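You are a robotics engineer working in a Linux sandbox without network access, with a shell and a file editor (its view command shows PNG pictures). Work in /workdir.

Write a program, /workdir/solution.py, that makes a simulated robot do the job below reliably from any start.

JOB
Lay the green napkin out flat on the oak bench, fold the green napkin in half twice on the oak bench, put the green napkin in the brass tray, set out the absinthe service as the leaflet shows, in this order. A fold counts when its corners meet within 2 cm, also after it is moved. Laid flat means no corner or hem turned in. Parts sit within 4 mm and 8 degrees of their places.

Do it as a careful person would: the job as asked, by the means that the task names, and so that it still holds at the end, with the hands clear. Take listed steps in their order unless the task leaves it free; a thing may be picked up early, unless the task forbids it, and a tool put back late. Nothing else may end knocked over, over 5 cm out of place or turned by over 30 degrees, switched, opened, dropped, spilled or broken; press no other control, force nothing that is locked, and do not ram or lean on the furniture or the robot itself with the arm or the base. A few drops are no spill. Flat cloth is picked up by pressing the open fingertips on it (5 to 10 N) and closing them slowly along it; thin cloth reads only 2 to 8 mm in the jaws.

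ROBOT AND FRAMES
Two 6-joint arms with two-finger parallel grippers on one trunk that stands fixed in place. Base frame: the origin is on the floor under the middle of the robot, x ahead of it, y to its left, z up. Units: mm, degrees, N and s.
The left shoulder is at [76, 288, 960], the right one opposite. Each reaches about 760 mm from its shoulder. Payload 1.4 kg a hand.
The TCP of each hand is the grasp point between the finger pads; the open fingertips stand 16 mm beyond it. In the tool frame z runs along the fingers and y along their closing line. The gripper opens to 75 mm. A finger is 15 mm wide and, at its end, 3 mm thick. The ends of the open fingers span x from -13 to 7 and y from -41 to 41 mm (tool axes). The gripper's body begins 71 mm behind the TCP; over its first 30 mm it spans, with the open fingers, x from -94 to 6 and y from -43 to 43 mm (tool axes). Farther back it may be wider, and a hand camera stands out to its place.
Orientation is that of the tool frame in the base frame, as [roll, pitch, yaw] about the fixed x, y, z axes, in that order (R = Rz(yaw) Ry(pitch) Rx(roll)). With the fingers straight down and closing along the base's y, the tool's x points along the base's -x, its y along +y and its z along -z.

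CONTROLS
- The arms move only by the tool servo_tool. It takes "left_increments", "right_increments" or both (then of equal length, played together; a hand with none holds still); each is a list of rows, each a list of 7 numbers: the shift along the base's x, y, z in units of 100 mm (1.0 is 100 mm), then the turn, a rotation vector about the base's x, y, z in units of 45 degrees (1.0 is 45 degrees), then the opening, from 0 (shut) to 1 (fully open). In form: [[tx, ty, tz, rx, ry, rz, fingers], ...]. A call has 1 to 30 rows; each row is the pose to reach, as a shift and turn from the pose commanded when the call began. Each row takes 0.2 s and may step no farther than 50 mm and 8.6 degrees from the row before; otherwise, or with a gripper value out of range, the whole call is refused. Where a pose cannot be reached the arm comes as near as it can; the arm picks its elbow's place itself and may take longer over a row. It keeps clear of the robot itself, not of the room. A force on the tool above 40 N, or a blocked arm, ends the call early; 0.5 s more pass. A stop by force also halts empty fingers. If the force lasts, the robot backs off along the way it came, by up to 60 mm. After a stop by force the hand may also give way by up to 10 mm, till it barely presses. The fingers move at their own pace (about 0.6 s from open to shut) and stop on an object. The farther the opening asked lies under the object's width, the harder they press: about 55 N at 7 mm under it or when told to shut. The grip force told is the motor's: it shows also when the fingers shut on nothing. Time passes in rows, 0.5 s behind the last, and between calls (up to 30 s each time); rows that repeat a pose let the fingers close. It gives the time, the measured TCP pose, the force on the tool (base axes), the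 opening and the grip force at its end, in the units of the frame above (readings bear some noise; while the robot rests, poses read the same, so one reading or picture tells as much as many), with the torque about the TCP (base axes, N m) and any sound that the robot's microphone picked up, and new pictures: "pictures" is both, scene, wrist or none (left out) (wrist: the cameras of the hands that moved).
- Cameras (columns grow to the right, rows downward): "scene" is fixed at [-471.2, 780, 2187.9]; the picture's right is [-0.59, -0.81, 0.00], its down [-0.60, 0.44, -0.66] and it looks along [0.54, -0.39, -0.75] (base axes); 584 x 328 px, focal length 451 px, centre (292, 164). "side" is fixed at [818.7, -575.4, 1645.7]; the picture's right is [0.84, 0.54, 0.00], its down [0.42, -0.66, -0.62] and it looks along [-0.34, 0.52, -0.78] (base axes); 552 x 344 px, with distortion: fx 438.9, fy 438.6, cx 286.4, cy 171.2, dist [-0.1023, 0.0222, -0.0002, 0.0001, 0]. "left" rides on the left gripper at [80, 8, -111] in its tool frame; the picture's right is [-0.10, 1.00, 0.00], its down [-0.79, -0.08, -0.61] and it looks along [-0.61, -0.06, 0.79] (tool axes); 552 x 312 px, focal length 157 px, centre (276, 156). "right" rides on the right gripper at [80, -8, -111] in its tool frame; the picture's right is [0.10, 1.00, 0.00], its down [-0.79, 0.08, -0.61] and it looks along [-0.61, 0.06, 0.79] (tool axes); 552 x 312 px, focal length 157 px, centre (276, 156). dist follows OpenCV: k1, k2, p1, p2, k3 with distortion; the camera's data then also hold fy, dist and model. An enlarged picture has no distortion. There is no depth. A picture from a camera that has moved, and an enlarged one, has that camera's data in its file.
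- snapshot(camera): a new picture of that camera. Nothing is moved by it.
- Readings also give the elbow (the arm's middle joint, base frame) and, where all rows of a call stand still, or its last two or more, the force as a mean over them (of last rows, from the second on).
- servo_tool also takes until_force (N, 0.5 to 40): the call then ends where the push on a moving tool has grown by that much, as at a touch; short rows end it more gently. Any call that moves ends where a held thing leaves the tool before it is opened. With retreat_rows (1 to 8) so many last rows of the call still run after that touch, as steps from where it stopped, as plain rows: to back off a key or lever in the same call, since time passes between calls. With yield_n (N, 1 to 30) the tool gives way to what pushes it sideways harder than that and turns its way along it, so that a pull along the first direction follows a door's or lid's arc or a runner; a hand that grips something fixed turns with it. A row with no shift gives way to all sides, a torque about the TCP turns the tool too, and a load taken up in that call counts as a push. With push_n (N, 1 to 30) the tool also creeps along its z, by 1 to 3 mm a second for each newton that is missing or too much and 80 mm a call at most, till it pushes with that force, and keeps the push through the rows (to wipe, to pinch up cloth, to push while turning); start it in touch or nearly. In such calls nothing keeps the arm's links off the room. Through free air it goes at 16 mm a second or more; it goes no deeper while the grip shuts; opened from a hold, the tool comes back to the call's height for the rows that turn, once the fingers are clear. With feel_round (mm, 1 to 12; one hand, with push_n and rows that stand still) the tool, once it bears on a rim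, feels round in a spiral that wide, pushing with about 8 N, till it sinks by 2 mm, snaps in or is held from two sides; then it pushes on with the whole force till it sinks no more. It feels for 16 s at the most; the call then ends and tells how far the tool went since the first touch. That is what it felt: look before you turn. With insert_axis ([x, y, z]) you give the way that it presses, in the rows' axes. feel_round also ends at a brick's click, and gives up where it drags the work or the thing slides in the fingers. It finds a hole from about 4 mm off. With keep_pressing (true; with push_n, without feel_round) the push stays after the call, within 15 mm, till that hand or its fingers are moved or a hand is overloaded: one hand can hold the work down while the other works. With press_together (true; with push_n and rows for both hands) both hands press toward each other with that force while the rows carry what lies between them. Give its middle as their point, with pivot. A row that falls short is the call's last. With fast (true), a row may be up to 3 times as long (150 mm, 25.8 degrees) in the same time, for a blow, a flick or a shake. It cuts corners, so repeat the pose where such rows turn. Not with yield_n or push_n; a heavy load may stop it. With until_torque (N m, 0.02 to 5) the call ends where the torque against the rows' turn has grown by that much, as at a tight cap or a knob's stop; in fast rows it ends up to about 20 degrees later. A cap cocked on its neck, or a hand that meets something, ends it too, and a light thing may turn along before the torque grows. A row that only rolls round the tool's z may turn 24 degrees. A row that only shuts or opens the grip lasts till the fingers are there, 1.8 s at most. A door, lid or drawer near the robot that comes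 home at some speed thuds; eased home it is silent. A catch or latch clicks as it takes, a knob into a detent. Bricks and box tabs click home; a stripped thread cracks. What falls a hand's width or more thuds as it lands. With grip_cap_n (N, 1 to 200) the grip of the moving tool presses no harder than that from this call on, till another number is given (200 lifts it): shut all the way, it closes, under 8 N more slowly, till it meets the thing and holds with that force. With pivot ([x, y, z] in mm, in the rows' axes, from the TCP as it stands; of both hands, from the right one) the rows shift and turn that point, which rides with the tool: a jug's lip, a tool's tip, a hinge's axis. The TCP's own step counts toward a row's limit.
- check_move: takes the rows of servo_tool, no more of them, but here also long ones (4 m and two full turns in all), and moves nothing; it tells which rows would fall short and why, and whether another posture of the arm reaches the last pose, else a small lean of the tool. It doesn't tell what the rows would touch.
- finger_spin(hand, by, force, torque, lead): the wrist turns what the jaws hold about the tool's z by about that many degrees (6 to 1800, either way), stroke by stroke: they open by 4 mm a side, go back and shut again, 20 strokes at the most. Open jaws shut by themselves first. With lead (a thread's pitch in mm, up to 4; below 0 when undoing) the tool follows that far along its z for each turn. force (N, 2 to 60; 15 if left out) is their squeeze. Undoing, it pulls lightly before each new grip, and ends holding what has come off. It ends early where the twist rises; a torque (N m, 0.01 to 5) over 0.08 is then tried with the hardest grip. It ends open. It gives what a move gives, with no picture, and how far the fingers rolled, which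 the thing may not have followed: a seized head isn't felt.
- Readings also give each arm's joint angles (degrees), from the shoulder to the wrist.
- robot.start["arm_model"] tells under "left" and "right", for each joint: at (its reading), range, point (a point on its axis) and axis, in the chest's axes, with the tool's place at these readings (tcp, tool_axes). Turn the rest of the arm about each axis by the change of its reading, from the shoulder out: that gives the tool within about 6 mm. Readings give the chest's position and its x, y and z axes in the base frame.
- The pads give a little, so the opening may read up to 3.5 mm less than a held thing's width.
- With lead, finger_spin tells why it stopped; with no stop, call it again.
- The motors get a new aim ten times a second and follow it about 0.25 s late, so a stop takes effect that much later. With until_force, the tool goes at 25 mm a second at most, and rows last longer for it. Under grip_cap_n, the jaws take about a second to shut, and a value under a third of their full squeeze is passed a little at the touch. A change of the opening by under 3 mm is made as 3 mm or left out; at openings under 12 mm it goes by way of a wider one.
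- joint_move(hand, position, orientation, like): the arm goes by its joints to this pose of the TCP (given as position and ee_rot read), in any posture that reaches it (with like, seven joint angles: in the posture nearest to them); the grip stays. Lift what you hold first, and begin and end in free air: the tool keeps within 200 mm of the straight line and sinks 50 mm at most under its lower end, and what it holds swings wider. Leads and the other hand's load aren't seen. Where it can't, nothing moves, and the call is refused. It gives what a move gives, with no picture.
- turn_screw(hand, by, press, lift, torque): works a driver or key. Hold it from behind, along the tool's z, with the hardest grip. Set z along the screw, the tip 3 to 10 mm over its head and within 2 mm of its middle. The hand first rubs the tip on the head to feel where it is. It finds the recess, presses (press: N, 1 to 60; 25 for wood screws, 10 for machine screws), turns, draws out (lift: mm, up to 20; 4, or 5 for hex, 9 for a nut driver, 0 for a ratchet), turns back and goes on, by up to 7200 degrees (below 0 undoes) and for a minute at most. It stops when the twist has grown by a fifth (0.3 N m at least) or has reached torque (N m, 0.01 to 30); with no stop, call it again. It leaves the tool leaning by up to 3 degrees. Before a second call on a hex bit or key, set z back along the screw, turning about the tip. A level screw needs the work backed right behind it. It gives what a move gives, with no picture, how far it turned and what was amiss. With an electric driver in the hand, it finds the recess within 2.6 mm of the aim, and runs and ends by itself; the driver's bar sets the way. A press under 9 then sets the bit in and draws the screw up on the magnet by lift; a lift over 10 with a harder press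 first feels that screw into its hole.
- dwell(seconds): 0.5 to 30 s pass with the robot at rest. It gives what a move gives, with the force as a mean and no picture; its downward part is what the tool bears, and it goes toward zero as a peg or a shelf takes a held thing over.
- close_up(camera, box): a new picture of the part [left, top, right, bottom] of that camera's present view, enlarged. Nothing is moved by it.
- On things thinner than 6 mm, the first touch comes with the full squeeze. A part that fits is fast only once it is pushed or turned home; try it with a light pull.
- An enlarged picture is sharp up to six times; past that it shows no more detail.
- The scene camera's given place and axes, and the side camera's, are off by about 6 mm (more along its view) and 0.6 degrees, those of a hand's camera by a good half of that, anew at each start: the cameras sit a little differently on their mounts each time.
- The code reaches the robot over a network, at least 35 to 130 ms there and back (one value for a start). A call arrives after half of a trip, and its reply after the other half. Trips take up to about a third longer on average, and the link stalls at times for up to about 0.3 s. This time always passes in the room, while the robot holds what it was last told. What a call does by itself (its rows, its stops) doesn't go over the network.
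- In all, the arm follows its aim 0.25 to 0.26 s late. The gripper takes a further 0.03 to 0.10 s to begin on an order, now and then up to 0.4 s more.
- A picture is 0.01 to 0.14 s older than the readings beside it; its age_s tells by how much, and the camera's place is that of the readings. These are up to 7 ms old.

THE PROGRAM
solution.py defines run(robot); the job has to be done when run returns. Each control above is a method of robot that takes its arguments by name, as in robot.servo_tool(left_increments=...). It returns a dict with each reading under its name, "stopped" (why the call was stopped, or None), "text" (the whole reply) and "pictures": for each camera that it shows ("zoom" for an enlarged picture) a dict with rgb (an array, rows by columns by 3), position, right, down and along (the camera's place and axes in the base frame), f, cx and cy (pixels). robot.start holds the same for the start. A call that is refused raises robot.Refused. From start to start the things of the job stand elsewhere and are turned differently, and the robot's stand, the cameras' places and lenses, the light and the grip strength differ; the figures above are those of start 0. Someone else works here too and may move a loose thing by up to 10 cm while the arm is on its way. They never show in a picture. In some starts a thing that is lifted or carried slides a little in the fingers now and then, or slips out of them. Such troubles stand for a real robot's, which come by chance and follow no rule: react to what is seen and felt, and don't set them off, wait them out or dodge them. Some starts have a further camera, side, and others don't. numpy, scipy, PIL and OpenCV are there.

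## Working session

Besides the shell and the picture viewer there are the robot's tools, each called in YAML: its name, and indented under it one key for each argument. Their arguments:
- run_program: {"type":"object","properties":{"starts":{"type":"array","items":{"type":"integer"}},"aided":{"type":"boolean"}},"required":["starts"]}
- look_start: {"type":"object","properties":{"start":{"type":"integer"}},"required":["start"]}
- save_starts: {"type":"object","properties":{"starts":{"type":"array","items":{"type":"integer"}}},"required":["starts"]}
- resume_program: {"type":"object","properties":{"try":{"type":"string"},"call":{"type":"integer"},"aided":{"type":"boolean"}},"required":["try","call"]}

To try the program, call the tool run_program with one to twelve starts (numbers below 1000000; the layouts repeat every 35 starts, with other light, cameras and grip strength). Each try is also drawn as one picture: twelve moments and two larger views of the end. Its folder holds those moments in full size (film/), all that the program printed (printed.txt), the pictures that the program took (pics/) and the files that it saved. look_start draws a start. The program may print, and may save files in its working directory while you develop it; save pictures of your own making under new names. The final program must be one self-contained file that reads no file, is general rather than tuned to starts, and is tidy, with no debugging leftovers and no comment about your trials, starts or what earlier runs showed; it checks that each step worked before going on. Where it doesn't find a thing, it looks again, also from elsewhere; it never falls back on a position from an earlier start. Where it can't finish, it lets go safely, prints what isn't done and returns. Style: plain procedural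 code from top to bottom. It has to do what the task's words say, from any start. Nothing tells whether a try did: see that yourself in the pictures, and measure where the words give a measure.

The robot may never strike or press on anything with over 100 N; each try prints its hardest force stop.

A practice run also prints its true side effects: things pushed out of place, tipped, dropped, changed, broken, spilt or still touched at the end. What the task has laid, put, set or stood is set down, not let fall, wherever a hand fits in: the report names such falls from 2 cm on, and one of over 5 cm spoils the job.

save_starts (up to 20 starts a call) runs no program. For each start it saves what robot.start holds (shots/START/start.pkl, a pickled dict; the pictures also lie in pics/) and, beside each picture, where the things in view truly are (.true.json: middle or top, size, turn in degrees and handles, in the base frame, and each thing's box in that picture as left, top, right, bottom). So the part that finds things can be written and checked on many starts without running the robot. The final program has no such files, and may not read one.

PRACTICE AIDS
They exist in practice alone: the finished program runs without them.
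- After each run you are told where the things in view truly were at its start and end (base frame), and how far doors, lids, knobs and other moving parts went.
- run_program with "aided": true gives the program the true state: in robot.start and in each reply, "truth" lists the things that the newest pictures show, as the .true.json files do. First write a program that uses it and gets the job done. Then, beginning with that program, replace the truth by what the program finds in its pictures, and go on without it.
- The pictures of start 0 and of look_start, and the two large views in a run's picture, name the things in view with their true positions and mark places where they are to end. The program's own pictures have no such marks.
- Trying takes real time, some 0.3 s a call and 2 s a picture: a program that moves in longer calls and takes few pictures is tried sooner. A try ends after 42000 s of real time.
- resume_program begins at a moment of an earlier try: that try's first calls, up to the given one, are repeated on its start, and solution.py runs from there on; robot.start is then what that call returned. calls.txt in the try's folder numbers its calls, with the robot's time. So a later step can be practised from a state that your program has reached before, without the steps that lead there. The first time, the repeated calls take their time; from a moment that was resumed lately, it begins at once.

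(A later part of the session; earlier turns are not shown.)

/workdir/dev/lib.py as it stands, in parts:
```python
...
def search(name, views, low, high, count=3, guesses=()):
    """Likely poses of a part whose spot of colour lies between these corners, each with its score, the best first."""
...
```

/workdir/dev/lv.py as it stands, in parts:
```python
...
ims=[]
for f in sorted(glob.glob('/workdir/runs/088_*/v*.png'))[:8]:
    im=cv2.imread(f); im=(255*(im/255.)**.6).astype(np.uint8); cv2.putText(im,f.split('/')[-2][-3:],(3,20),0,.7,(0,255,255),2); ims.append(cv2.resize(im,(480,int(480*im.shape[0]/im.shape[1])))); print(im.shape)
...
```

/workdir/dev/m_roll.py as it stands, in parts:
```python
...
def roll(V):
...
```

View /workdir/view/z.png

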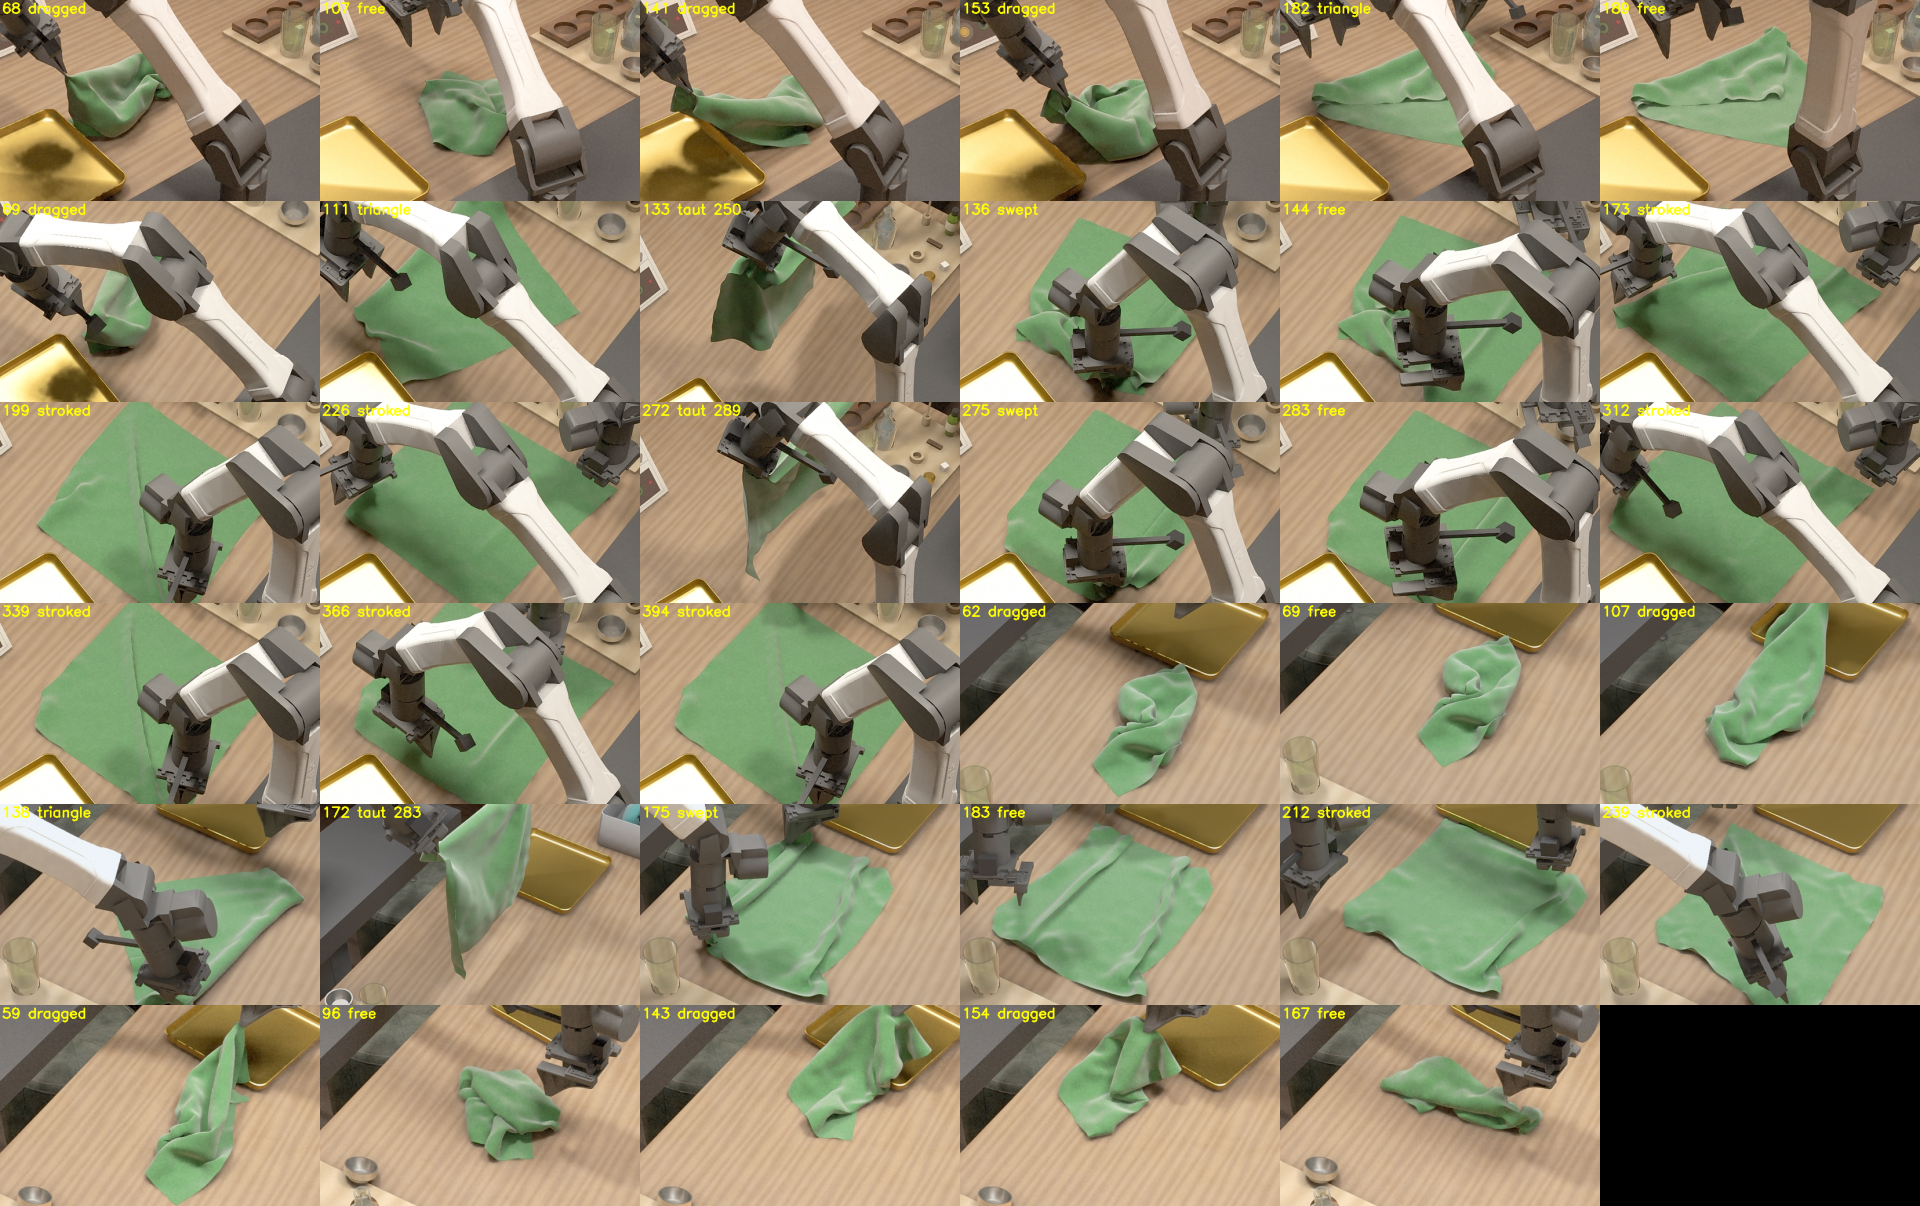

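```bash
cd /workdir/runs; for r in 087_start{246,250,253,257,263,275} 088_start{282,286,287,292,293,303,305,308}; do echo "== $r"; grep -E '^   sides|^   stroke|^== pass' $r/dev.txt | sed -E 's/ (left|right) lean[^]]*\]//g; s/\.//g; s/ +/ /g; s/sides//; s/diag//' | awk '/stroke/{printf "%s", $0; next} /pass/{printf "PASS"; next} {print}' | head -12; done
```

```text
== 087_start246
PASS  [344 357 342 363]  [502 492] h [0 0 4 1]
 stroke 11 [55 53] 48 [12 9]  [367 371 372 366]  [511 533] h [0 0 4 1]
 stroke 4 [-15 16] 18 [ 18 -10]  [367 370 375 372]  [533 516] h [0 0 3 1]
== 087_start250
PASS  [266 358 331 367]  [433 500] h [0 0 6 0]
 stroke 4 [-29 1] 18 [ 65 -55]  [291 349 359 331]  [469 469] h [0 0 2 0]
 stroke 11 [112 -4] 14 [ -2 -18]  [366 368 369 371]  [511 531] h [0 0 4 0]
== 087_start253
PASS  [340 370 323 361]  [494 493] h [0 3 0 0]
 stroke 11 [42 25] 88 [-40 21]  [340 370 323 361]  [494 493] h [0 3 0 0]
 stroke 4 [-10 39] 18 [33 -7]  [346 365 373 367]  [532 492] h [0 3 0 0]
 stroke 0 [-2 34] 4 [ 3 -12]  [357 363 367 365]  [530 496] h [0 3 0 0]
 stroke 4 [-8 14] 18 [ 4 -10]  [356 363 368 370]  [535 495] h [0 3 0 0]
PASS  [371 365 371 374]  [536 512] h [0 3 4 0]
 stroke 11 [16 23] 50 [ -4 -13]  [374 377 377 375]  [531 532] h [0 3 5 0]
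== 087_start257
PASS  [341 369 356 334]  [517 471] h [ 0 0 12 0]
 stroke 11 [40 27] 2 [-14 2]  [333 367 369 327]  [498 487] h [ 0 0 12 0]
 stroke 4 [-40 18] 18 [12 -4]  [343 370 372 345]  [534 474] h [0 0 9 0]
 stroke 11 [33 12] 20 [-15 -10]  [345 373 373 343]  [520 493] h [0 0 7 0]
 stroke 4 [-27 6] 18 [ 8 -2]  [343 371 374 347]  [533 480] h [0 0 6 0]
PASS  [343 373 372 349]  [528 486] h [0 0 5 0]
 stroke 11 [23 9] 15 [-10 -32]  [342 373 372 342]  [511 499] h [0 0 5 0]
 stroke 4 [-23 6] 18 [ 5 -17]  [344 371 372 350]  [531 484] h [0 0 5 0]
 stroke 11 [29 5] 19 [-11 -15]  [342 375 373 343]  [518 494] h [0 0 6 0]
 stroke 4 [-26 8] 18 [9 2]  [346 372 374 346]  [532 483] h [0 0 4 0]
PASS  [299 373 312 352]  [494 453] h [0 0 6 0]
 stroke 11 [61 24] 13 [-39 -6]  [340 362 361 343]  [502 491] h [0 0 6 0]
== 087_start263
PASS  [293 371 337 369]  [483 488] h [0 0 0 4]
 stroke 11 [82 -1] 8 [-7 -8]  [372 376 374 365]  [519 533] h [0 0 0 4]
 stroke 4 [-10 13] 18 [ 20 -20]  [373 374 373 371]  [535 519] h [1 0 0 4]
== 087_start275
PASS  [319 370 364 362]  [482 517] h [ 2 0 0 10]
 stroke 2 [18 53] 14 [ 30 -61]  [353 358 356 346]  [526 472] h [4 0 0 9]
 stroke 11 [67 13] 6 [ -9 -22]  [372 374 370 368]  [522 528] h [3 0 0 8]
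== 088_start282
PASS  [294 373 376 313]  [494 458] h [0 1 0 0]
 stroke 11 [86 28] 12 [-7 -9]  [286 355 364 346]  [463 490] h [0 0 0 0]
 stroke 4 [-76 0] 22 [ 4 -51]  [302 357 365 359]  [532 440] h [0 1 0 0]
 stroke 11 [48 20] 4 [-19 -27]  [305 371 373 356]  [505 486] h [0 1 0 0]
PASS  [257 375 336 342]  [494 430] h [0 1 0 0]
 stroke 11 [93 12] 7 [-31 -20]  [298 362 358 338]  [499 456] h [0 1 0 0]
 stroke 4 [-55 -9] 22 [-11 -40]  [309 359 349 344]  [530 425] h [0 1 0 0]
 stroke 0 [ 1 12] 4 [ -2 -43]  [308 366 369 344]  [520 457] h [0 1 0 0]
 stroke 4 [-15 24] 19 [-3 -8]  [310 369 371 348]  [534 449] h [0 1 0 0]
== 088_start286
PASS  [332 361 354 367]  [490 509] h [0 0 5 0]
 stroke 4 [-18 21] 18 [ 27 -24]  [359 367 374 372]  [536 504] h [0 0 4 0]
 stroke 11 [22 20] 4 [-16 -10]  [375 375 377 376]  [532 531] h [0 0 2 0]
== 088_start287
PASS  [267 302 321 342]  [449 421] h [0 0 0 0]
 stroke 11 [142 16] 11 [ -5 -63]  [304 321 337 333]  [475 439] h [0 0 0 0]
 stroke 4 [-74 -5] 132 [ -39 -106]  [304 321 337 333]  [475 439] h [0 0 0 0]
PASS  [362 369 371 368]  [516 524] h [0 0 0 0]
 stroke 4 [-0 23] 24 [ 19 -42]  [354 360 370 371]  [535 493] h [0 0 0 0]
 stroke 11 [31 28] 13 [-21 -29]  [371 371 374 369]  [519 531] h [0 0 0 3]
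== 088_start292
PASS  [303 361 367 331]  [486 475] h [0 2 0 2]
 stroke 11 [100 21] 2 [-1 7]  [323 336 349 328]  [468 477] h [0 1 0 0]
 stroke 4 [-49 23] 22 [ 5 -40]  [343 362 355 346]  [531 460] h [0 2 0 2]
 stroke 0 [ 1 12] 2 [ -2 -44]  [340 368 364 343]  [518 481] h [0 1 0 2]
 stroke 4 [-15 18] 18 [ 1 -7]  [346 372 373 343]  [532 479] h [0 1 0 2]
PASS  [305 362 369 350]  [486 491] h [ 0 12 0 17]
 stroke 6 [-51 26] 18 [-1 1]  [341 363 363 348]  [534 463] h [ 0 12 0 17]
 stroke 11 [45 20] 16 [-20 -7]  [358 373 370 357]  [519 511] h [ 0 0 0 20]
== 088_start293
PASS  [296 361 333 359]  [472 483] h [0 0 0 0]
 stroke 3 [ 4 22] 11 [ 55 -46]  [343 368 371 365]  [533 489] h [0 0 0 0]
 stroke 11 [45 18] 2 [-10 -16]  [378 375 376 375]  [533 530] h [0 0 0 0]
== 088_start303
PASS  [280 369 333 365]  [463 491] h [0 0 6 5]
 stroke 11 [56 32] 4 [-1 9]  [346 372 374 365]  [497 532] h [0 0 6 4]
 stroke 4 [-33 30] 18 [18 -6]  [367 372 376 371]  [535 516] h [1 0 4 4]
== 088_start305
PASS  [343 367 374 370]  [518 509] h [0 1 0 0]
 stroke 2 [ 1 12] 19 [ 6 -35]  [364 365 373 372]  [534 508] h [0 1 0 0]
 stroke 14 [17 13] 2 [-15 -18]  [376 372 375 376]  [528 532] h [0 1 0 0]
== 088_start308
PASS  [325 373 370 368]  [498 518] h [2 0 0 0]
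 stroke 11 [58 1] 6 [-2 7]  [366 373 375 365]  [512 534] h [4 0 0 0]
```

```bash
cd /workdir/dev; cat > fo.py <<'EOF'
# fo.py cols width TAG K RUNGLOB... : first outline picture after the K-th mark TAG
import glob, cv2, numpy as np, sys, re
cols, w, tag, K = int(sys.argv[1]), int(sys.argv[2]), sys.argv[3], int(sys.argv[4]); ims=[]
for g in sys.argv[5:]:
  for r in sorted(glob.glob('/workdir/runs/'+g)):
    ns=[int(x) for x in re.findall(rf'^(?:== mark {tag} call |{tag} #)(\d+)', open(r+'/dev.txt').read(), re.M)]
    if len(ns)<=max(K,0): continue
    fs=[f for f in sorted(glob.glob(r+'/o*.png')) if int(f[-8:-4])>ns[K]]
    if not fs: continue
    im=cv2.imread(fs[0]); im=(255*(im/255.)**.75).astype(np.uint8); cv2.putText(im,r.split('start')[-1],(300,22),0,.8,(0,255,255),2); ims.append(cv2.resize(im,(w,int(w*im.shape[0]/im.shape[1])),interpolation=cv2.INTER_AREA))
ims+=[ims[0]*0]*(-len(ims)%cols)
cv2.imwrite('/workdir/view/z.png', np.vstack([np.hstack(ims[k:k+cols]) for k in range(0,len(ims),cols)]))
EOF
python3 fo.py 8 245 swept 0 '086_*' '087_*' '088_*'; cd ../runs; for r in 086_* 087_* 088_*; do echo -n "${r:9}:$(grep -E '^taut' $r/dev.txt | head -2| awk '{printf " %s", $2}'); "; done
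```

```text
210: 370 284; 211: 369 286; 212: 373 279; 217: 343 254; 219: 372 281; 223: 369 261; 224: 367 278; 229: 323 277; 233: 329 283; 235: 352 165; 238: 352 172; 241: 272 276; 245: 345 236; 246: 368 282; 248:; 250: 350 286; 251: 392 289; 253: 374 287; 257: 371 287; 261: 322 295; 263: 350 278; 265: 353 281; 274:; 275: 280 280; 280: 367 298; 281: 326; 282: 354 250; 285: 374 283; 286: 379 282; 287: 354 249; 289:; 292: 355 272; 293: 351 278; 303: 320 287; 305: 325 297; 308: 376 279; 
```

View /workdir/view/z.png

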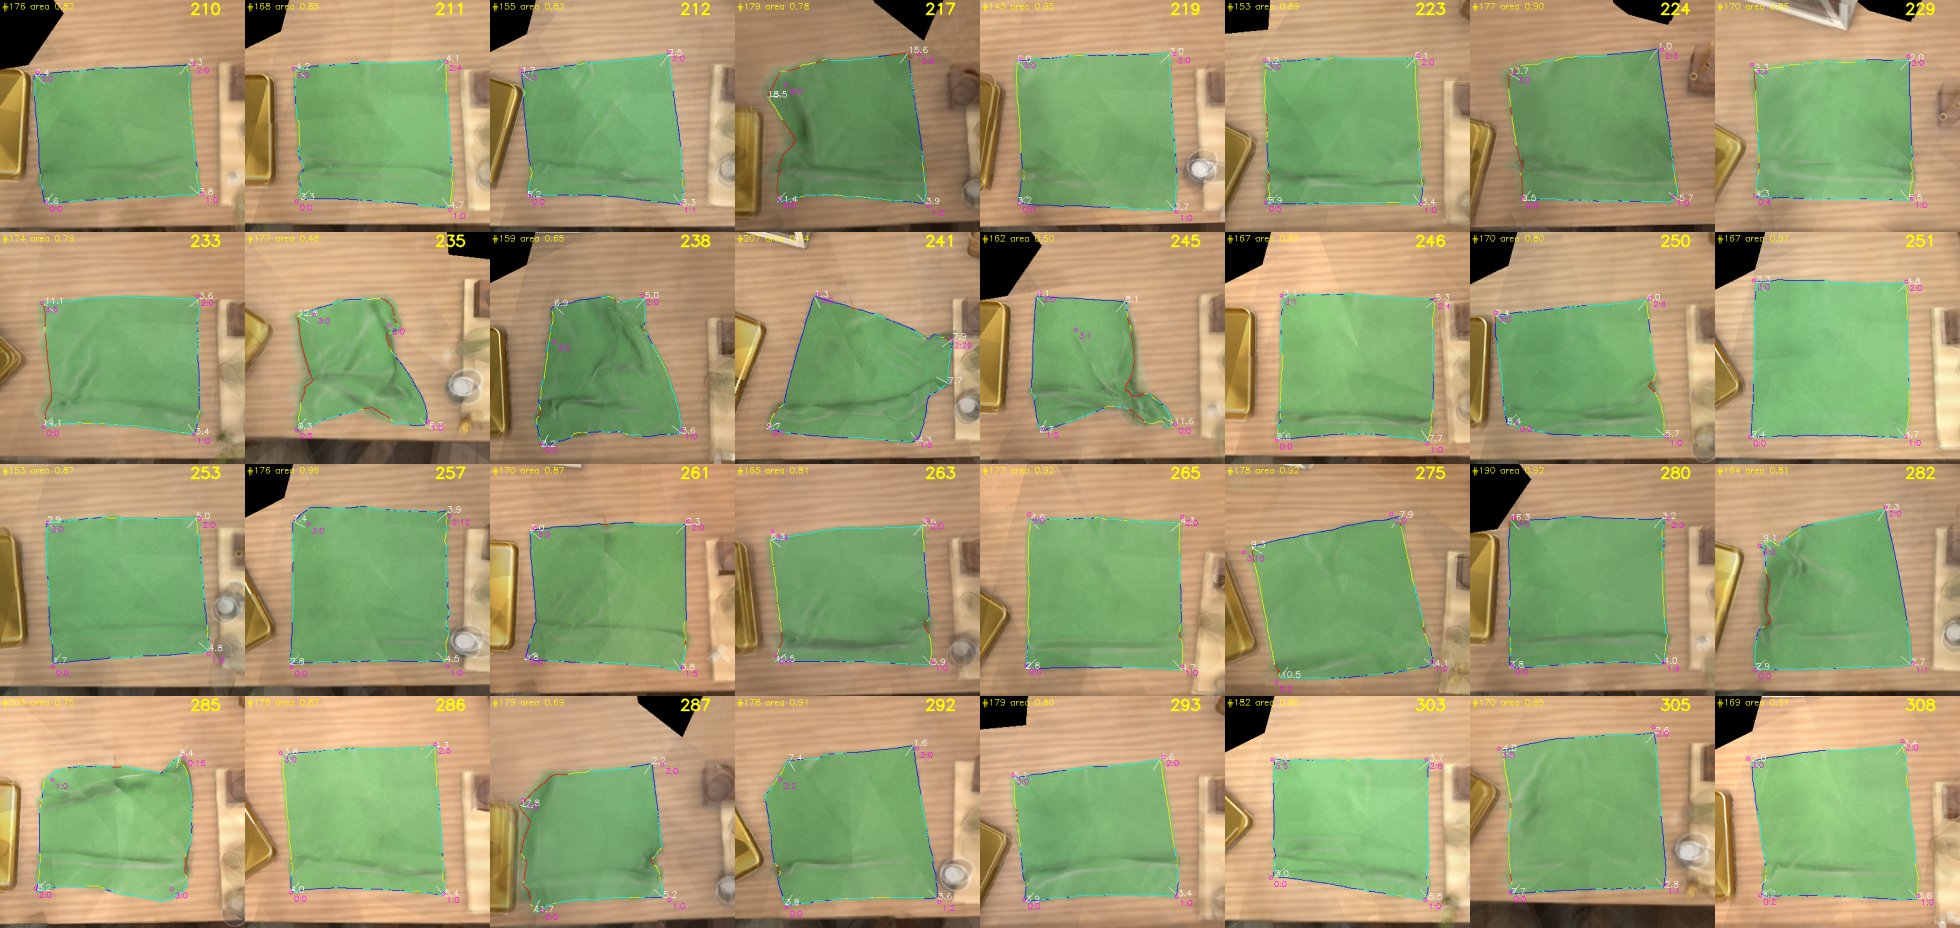

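```bash
cd /workdir/runs; for r in 086_start{217,223,233,235,238} 087_start{245,257} 088_start{282,287,292,286,305}; do echo "== $r"; awk '/^triangle/{f=1} f&&/^(triangle|taut|   corners|   take|!!|   snap)/{print} /^swept/{exit}' $r/dev.txt | sed 's/\[\[/ /;s/\], \[/ | /g;s/, / /g;s/\]\]/ ;/; s/ q=.*//' | cut -c1-110; done; cd ../dev;  python3 fo.py 8 245 triangle 0 '086_start21[07]' '086_start23[358]' '087_start2[45][57]' '088_start28[267]' '088_start29[23]' '088_start30*' 086_start223
```

```text
== 086_start217
triangle #124  278 95 736 | 549 -50 736 | 524 252 736 | 502 384 736 ; 0.71 782.0
   corners [([489.0 393.0] -93 10.1) ([281.0 102.0] 16 15.5) ([644.0 294.0] -162 21.5) ([630.0 -11.0] 149 22.4
   take 0 left lean 0 body->-180 cam->-113
taut 254 #146  387 277 1048 | 387 35 1069 | 421 30 807 | 424 323 838 ; 0.17 1135.0
== 086_start223
triangle #100  293 -85 736 | 570 -196 736 | 489 97 736 | 474 237 737 ; 0.66 786.0
   corners [([472.0 232.0] -77 2.4) ([297.0 -85.0] 21 2.5) ([633.0 158.0] -144 11.6) ([645.0 -186.0] 147 18.1)
   take 12 left lean 6 body->111 cam->111
taut 261 #122  404 168 1082 | 417 -133 1071 | 430 -164 813 | 415 192 812 ; 0.13 1128.0
== 086_start233
triangle #117  280 42 736 | 547 -42 736 | 476 224 736 | 457 306 739 ; 0.65 781.0
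   corners [([283.0 41.0] 23 1.2) ([634.0 275.0] -151 10.9) ([569.0 -108.0] 96 20.2) ([631.0 -91.0] 164 23.7)]
   take 24 left lean 0 body->-180 cam->113
taut 283 #140  394 288 1092 | 405 -9 1071 | 435 -44 799 | 453 297 823 ; 0.13 1130.0
== 086_start235
triangle #120  435 -116 736 | 618 -143 741 | 509 144 737 | 552 210 736 ; 0.47 797.0
   corners [([521.0 233.0] -52 4.1) ([657.0 225.0] -135 16.6) ([432.0 -102.0] 36 20.4) ([640.0 -29.0] 18 20.7)
   take 141 left lean 36 body->80 cam->-100
!! call 127 None ['left hand out of reach approached as far as the arm can: row 7 (row 7: the arm would meet t
taut 165 #143  417 132 1057 | 401 -20 1089 | 404 10 842 | 410 172 892 ; 0.13 1161.0
== 086_start238
triangle #103  391 -61 736 | 565 -79 739 | 468 200 736 | 453 290 736 ; 0.49 795.0
   corners [([449.0 281.0] -69 3.4) ([609.0 260.0] -151 11.1) ([592.0 272.0] -123 11.7) ([388.0 -60.0] 40 16.6
   take 42 left lean 36 body->108 cam->108
taut 172 #124  431 190 1060 | 409 32 1081 | 393 82 834 | 377 256 858 ; 0.16 1139.0
== 087_start245
triangle #110  516 -77 747 | 303 -14 741 | 452 325 736 | 432 211 753 ; 0.58 794.0
   corners [([593.0 287.0] -142 4.2) ([441.0 329.0] -81 5.2) ([306.0 -10.0] 32 5.6) ([568.0 -81.0] 121 14.1)]
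   take 33 left lean 18 body->122 cam->122
taut 236 #131  399 3 1060 | 407 252 1088 | 431 243 827 | 465 160 923 ; 0.13 1141.0
== 087_start257
triangle #111  278 21 736 | 572 -97 736 | 479 187 736 | 483 231 736 ; 0.64 792.0
   corners [([290.0 26.0] 21 5.0) ([611.0 284.0] -139 5.8) ([671.0 -81.0] 144 19.8)]
   take 24 left lean 0 body->-180 cam->111
taut 287 #145  386 252 1080 | 394 -44 1072 | 447 -72 817 | 383 256 783 ; 0.14 1128.0
== 088_start282
triangle #111  272 27 736 | 565 -72 736 | 453 211 736 | 436 354 736 ; 0.69 786.0
   corners [([439.0 350.0] -82 4.0) ([606.0 291.0] -145 7.1) ([272.0 28.0] 23 15.8) ([616.0 -84.0] 36 23.7)]
   take 22 left lean 24 body->85 cam->-95
taut 250 #133  401 258 1062 | 404 4 1068 | 443 20 803 | 492 313 879 ; 0.17 1146.0
== 088_start287
triangle #124  283 69 736 | 566 -35 739 | 474 231 736 | 474 353 765 ; 0.69 787.0
   corners [([627.0 337.0] -142 9.1) ([288.0 77.0] 20 16.1) ([627.0 -22.0] 149 16.3)]
   take 0 left lean 0 body->-180 cam->-128
taut 249 #146  390 273 1054 | 396 37 1084 | 433 24 802 | 428 329 836 ; 0.17 1135.0
== 088_start292
triangle #120  270 24 736 | 580 -89 736 | 467 195 736 | 473 287 736 ; 0.68 789.0
   corners [([624.0 263.0] -154 7.9) ([278.0 24.0] 24 16.8) ([665.0 -69.0] 145 19.0)]
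   take 10 left lean 0 body->-180 cam->-102
taut 272 #143  375 256 1073 | 413 -23 1070 | 420 -34 815 | 411 306 840 ; 0.16 1134.0
== 088_start286
triangle #113  292 26 736 | 569 -93 736 | 470 193 735 | 482 345 736 ; 0.64 789.0
   corners [([293.0 27.0] 18 2.5) ([481.0 335.0] -78 4.2) ([610.0 268.0] -142 8.6) ([603.0 -156.0] 83 19.4)]
   take 23 left lean 0 body->-180 cam->108
taut 282 #147  396 241 1091 | 413 -27 1076 | 449 -37 797 | 413 304 814 ; 0.11 1130.0
== 088_start305
triangle #112  335 0 736 | 612 -104 736 | 537 189 736 | 450 255 736 ; 0.61 782.0
   corners [([331.0 -0.0] 19 1.6) ([448.0 245.0] -48 2.8) ([692.0 -154.0] 154 22.0)]
   take 17 left lean 6 body->109 cam->109
taut 297 #136  399 230 1082 | 400 -86 1074 | 411 -94 790 | 402 263 812 ; 0.11 1127.0
```

View /workdir/view/z.png

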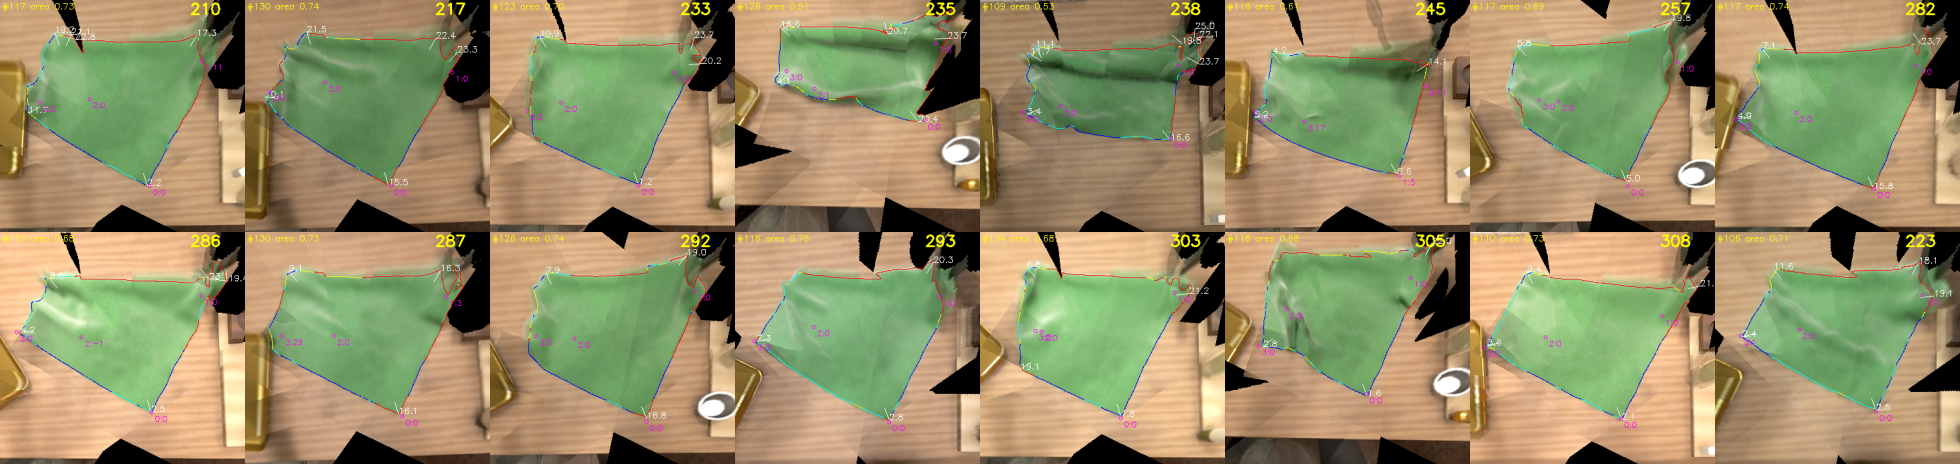

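```bash
cd /workdir/runs; python3 - <<'EOF'
import glob,re,numpy as np
L=lambda v:np.linalg.norm(v,axis=-1)
for r in sorted(glob.glob('087_*')+glob.glob('088_*')):
    t=None;out=[]
    for l in open(r+'/dev.txt'):
        if l.startswith('stroked'): t=np.array(eval(re.search(r'\[\[.*\]\]',l)[0]),float); op=float(l.split()[-2]); top=float(l.split()[-1])
        elif 'flat?' in l and t is not None:
            m=np.array(eval(re.search(r'\[\[.*?\]\]',l)[0])); m=m[[np.argmin(L(m-p[:2])) for p in t]]
            if op>=.96 and L(t[:2]-t[2:]).min()>505: print(r[-3:],op,int(top-736),l.split()[1],L(t[:2]-t[2:]).round(),(L(m[:2]-m[2:])-L(t[:2]-t[2:])).round(),(L(m-np.roll(m,1,0))-L(t-np.roll(t,1,0))).round(), re.search(r'\]\] (\[.*?\])',l)[1], l[l.rindex('['):-1])
            t=None
EOF
sed -n '/^def hidden/,/^def blur/p' ../dev/src/20_cam.py
```

```text
245 0.98 7 0.993 [517. 526.] [2. 5.] [ 3.  4. -0.  4.] [1. 5. 4. 2.] [3, 1, 5, 4]
246 0.96 10 0.949 [511. 533.] [-6. -5.] [-5.  1. -4. -8.] [4. 1. 2. 5.] [3, 5, 7, 4]
246 0.96 16 0.969 [533. 516.] [-1. -4.] [-2.  3. -4. -5.] [4. 4. 2. 2.] [3, 4, 6, 6]
250 0.97 5 0.954 [511. 531.] [-10.  -5.] [-3. -3. -8. -7.] [3. 0. 1. 4.] [9, 3, 1, 0]
251 0.97 13 0.974 [533. 507.] [ 4. -6.] [-6.  1.  1.  0.] [1. 6. 1. 3.] [2, 6, 2, 5]
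253 1.0 6 1.009 [531. 532.] [-8. -4.] [-5. -1. -6. -4.] [3. 1. 2. 3.] [3, 1, 3, 2]
261 0.97 10 0.978 [518. 524.] [-6. 10.] [ 6. -0. -3.  2.] [4. 5. 3. 8.] [5, 4, 4, 4]
263 0.98 5 0.973 [519. 533.] [-4. -2.] [-3. -7. -4.  6.] [5. 5. 3. 1.] [10, 3, 4, 3]
263 0.97 14 0.96 [535. 519.] [-6. -7.] [-4. -5. -5. -5.] [2. 5. 5. 1.] [2, 6, 5, 5]
265 0.97 6 0.96 [518. 533.] [-11.  -1.] [-7. -2. -6. -2.] [2. 4. 3. 3.] [3, 2, 5, 8]
275 0.99 8 0.981 [522. 528.] [-3.  2.] [-1. -3.  4. -1.] [8. 5. 4. 0.] [8, 5, 1, 2]
280 0.98 9 0.995 [514. 528.] [1. 7.] [-2. 11.  3.  1.] [6. 1. 3. 5.] [3, 2, 4, 5]
286 1.0 4 0.989 [532. 531.] [-10.  -1.] [-4. -2. -5. -4.] [3. 4. 2. 1.] [4, 4, 2, 6]
287 0.97 7 0.953 [519. 531.] [ -9. -13.] [-11.  -8.  -6.  -7.] [2. 3. 5. 1.] [5, 4, 1, 3]
292 0.97 20 0.978 [519. 511.] [-2. 12.] [-1. -1.  1. 14.] [6. 6. 6. 3.] [4, 1, 4, 3]
293 1.0 3 0.992 [533. 530.] [-4.  4.] [-0. -2. -3.  5.] [5. 4. 2. 2.] [8, 5, 6, 4]
303 0.97 14 0.963 [535. 516.] [-4. -2.] [-4. -4. -3.  2.] [0. 4. 4. 2.] [1, 7, 6, 6]
305 0.96 11 0.964 [534. 508.] [-4. -5.] [-3. -3. -4. -3.] [3. 4. 5. 1.] [4, 3, 2, 3]
305 1.0 6 1.002 [528. 532.] [-5.  4.] [-1. -3. -4.  7.] [3. 3. 9. 3.] [1, 4, 9, 2]
308 0.96 6 0.953 [512. 534.] [-9.  1.] [-0. -3. -4. -4.] [4. 3. 3. 3.] [2, 6, 7, 6]
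def hidden(view):
    """The mask of the pixels that the camera's own gripper or the other arm covers."""
    place, axes = view["tool"]
    mask = np.zeros(view["rgb"].shape[:2], np.uint8)
    half = view["opening"] / 2
    solids = [[(x, y, z) for x in (-96, 8) for y in (-50, 50) for z in (-60, -112)],
              [(x, y, z) for x in (-80, -8) for y in (-36, 36) for z in (-100, -160)]]
    for side in (-1, 1):
        solids.append([(x, side * (half + y), z) for xs, ys, z in (((-16, 10), (-3, 6), 19), ((-90, 8), (-3, 30), -55), ((-90, 8), (-3, 30), -72))
                       for x in xs for y in ys])
    for solid in solids:
        pixels = np.clip(project(view, place + np.array(solid, float) @ axes.T), -3000, 3000)
        cv2.fillConvexPoly(mask, cv2.convexHull(pixels.round().astype(np.int32)), 1)
    for ball in view.get("other", []):
        ray = ball[:3] - view["place"]
        if ray @ view["axes"][:, 2] > ball[3]:
            rim = ball[:3] + 1.1 * ball[3] * unit(np.cross(ray, along(np.arange(0, 360, 30)) @ view["axes"].T))
            cv2.fillConvexPoly(mask, np.clip(project(view, rim), -3000, 3000).round().astype(np.int32), 1)
    return mask > 0


# ---------------------------------------------------------------- calibration

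CALIBRATION_POSES = [(12, 24, 78, 78, 60, 31), (10, 2, 105, 62, 58, 25), (-7, -7, 97, 81, 58, -30), (10, 24, 87, 45, 60, -95),
                     (-9, -7, 83, 80, 60, -110), (28, -34, 108, 63, 89, -99), (42, -13, 132, 52, 118, -98), (30, 24, 82, 76, 115, -60),
                     (38, 3, 101, 60, 120, 29), (28, 40, 62, 70, 115, 45), (-15, 35, 70, 80, 60, 108), (9, -9, 125, 40, 70, 72)]


def level_grid(low, high, cell, z):
    """Points of a level, indexed [x, y]."""
    x, y = np.meshgrid(np.arange(low[0], high[0], cell), np.arange(low[1], high[1], cell), indexing="ij")
    return np.stack([x, y, np.full_like(x, z)], -1)


def seen(view, points):
    """Which of these points lie in the picture, and not behind the hand or the trunk."""
    if "clear" not in view:
        view["clear"] = (~hidden(view)).astype(np.uint8) * 255
    ahead, up = TRUNK - view["place"][[0, 2]]
    sight = points - view["place"]
    return (sample(view["clear"], project(view, points)) > 250) & (sight @ view["axes"][:, 2] > 10) & (sight @ (-up, 0, ahead) > 0)


def blur(image, sigma, weight=None):
```

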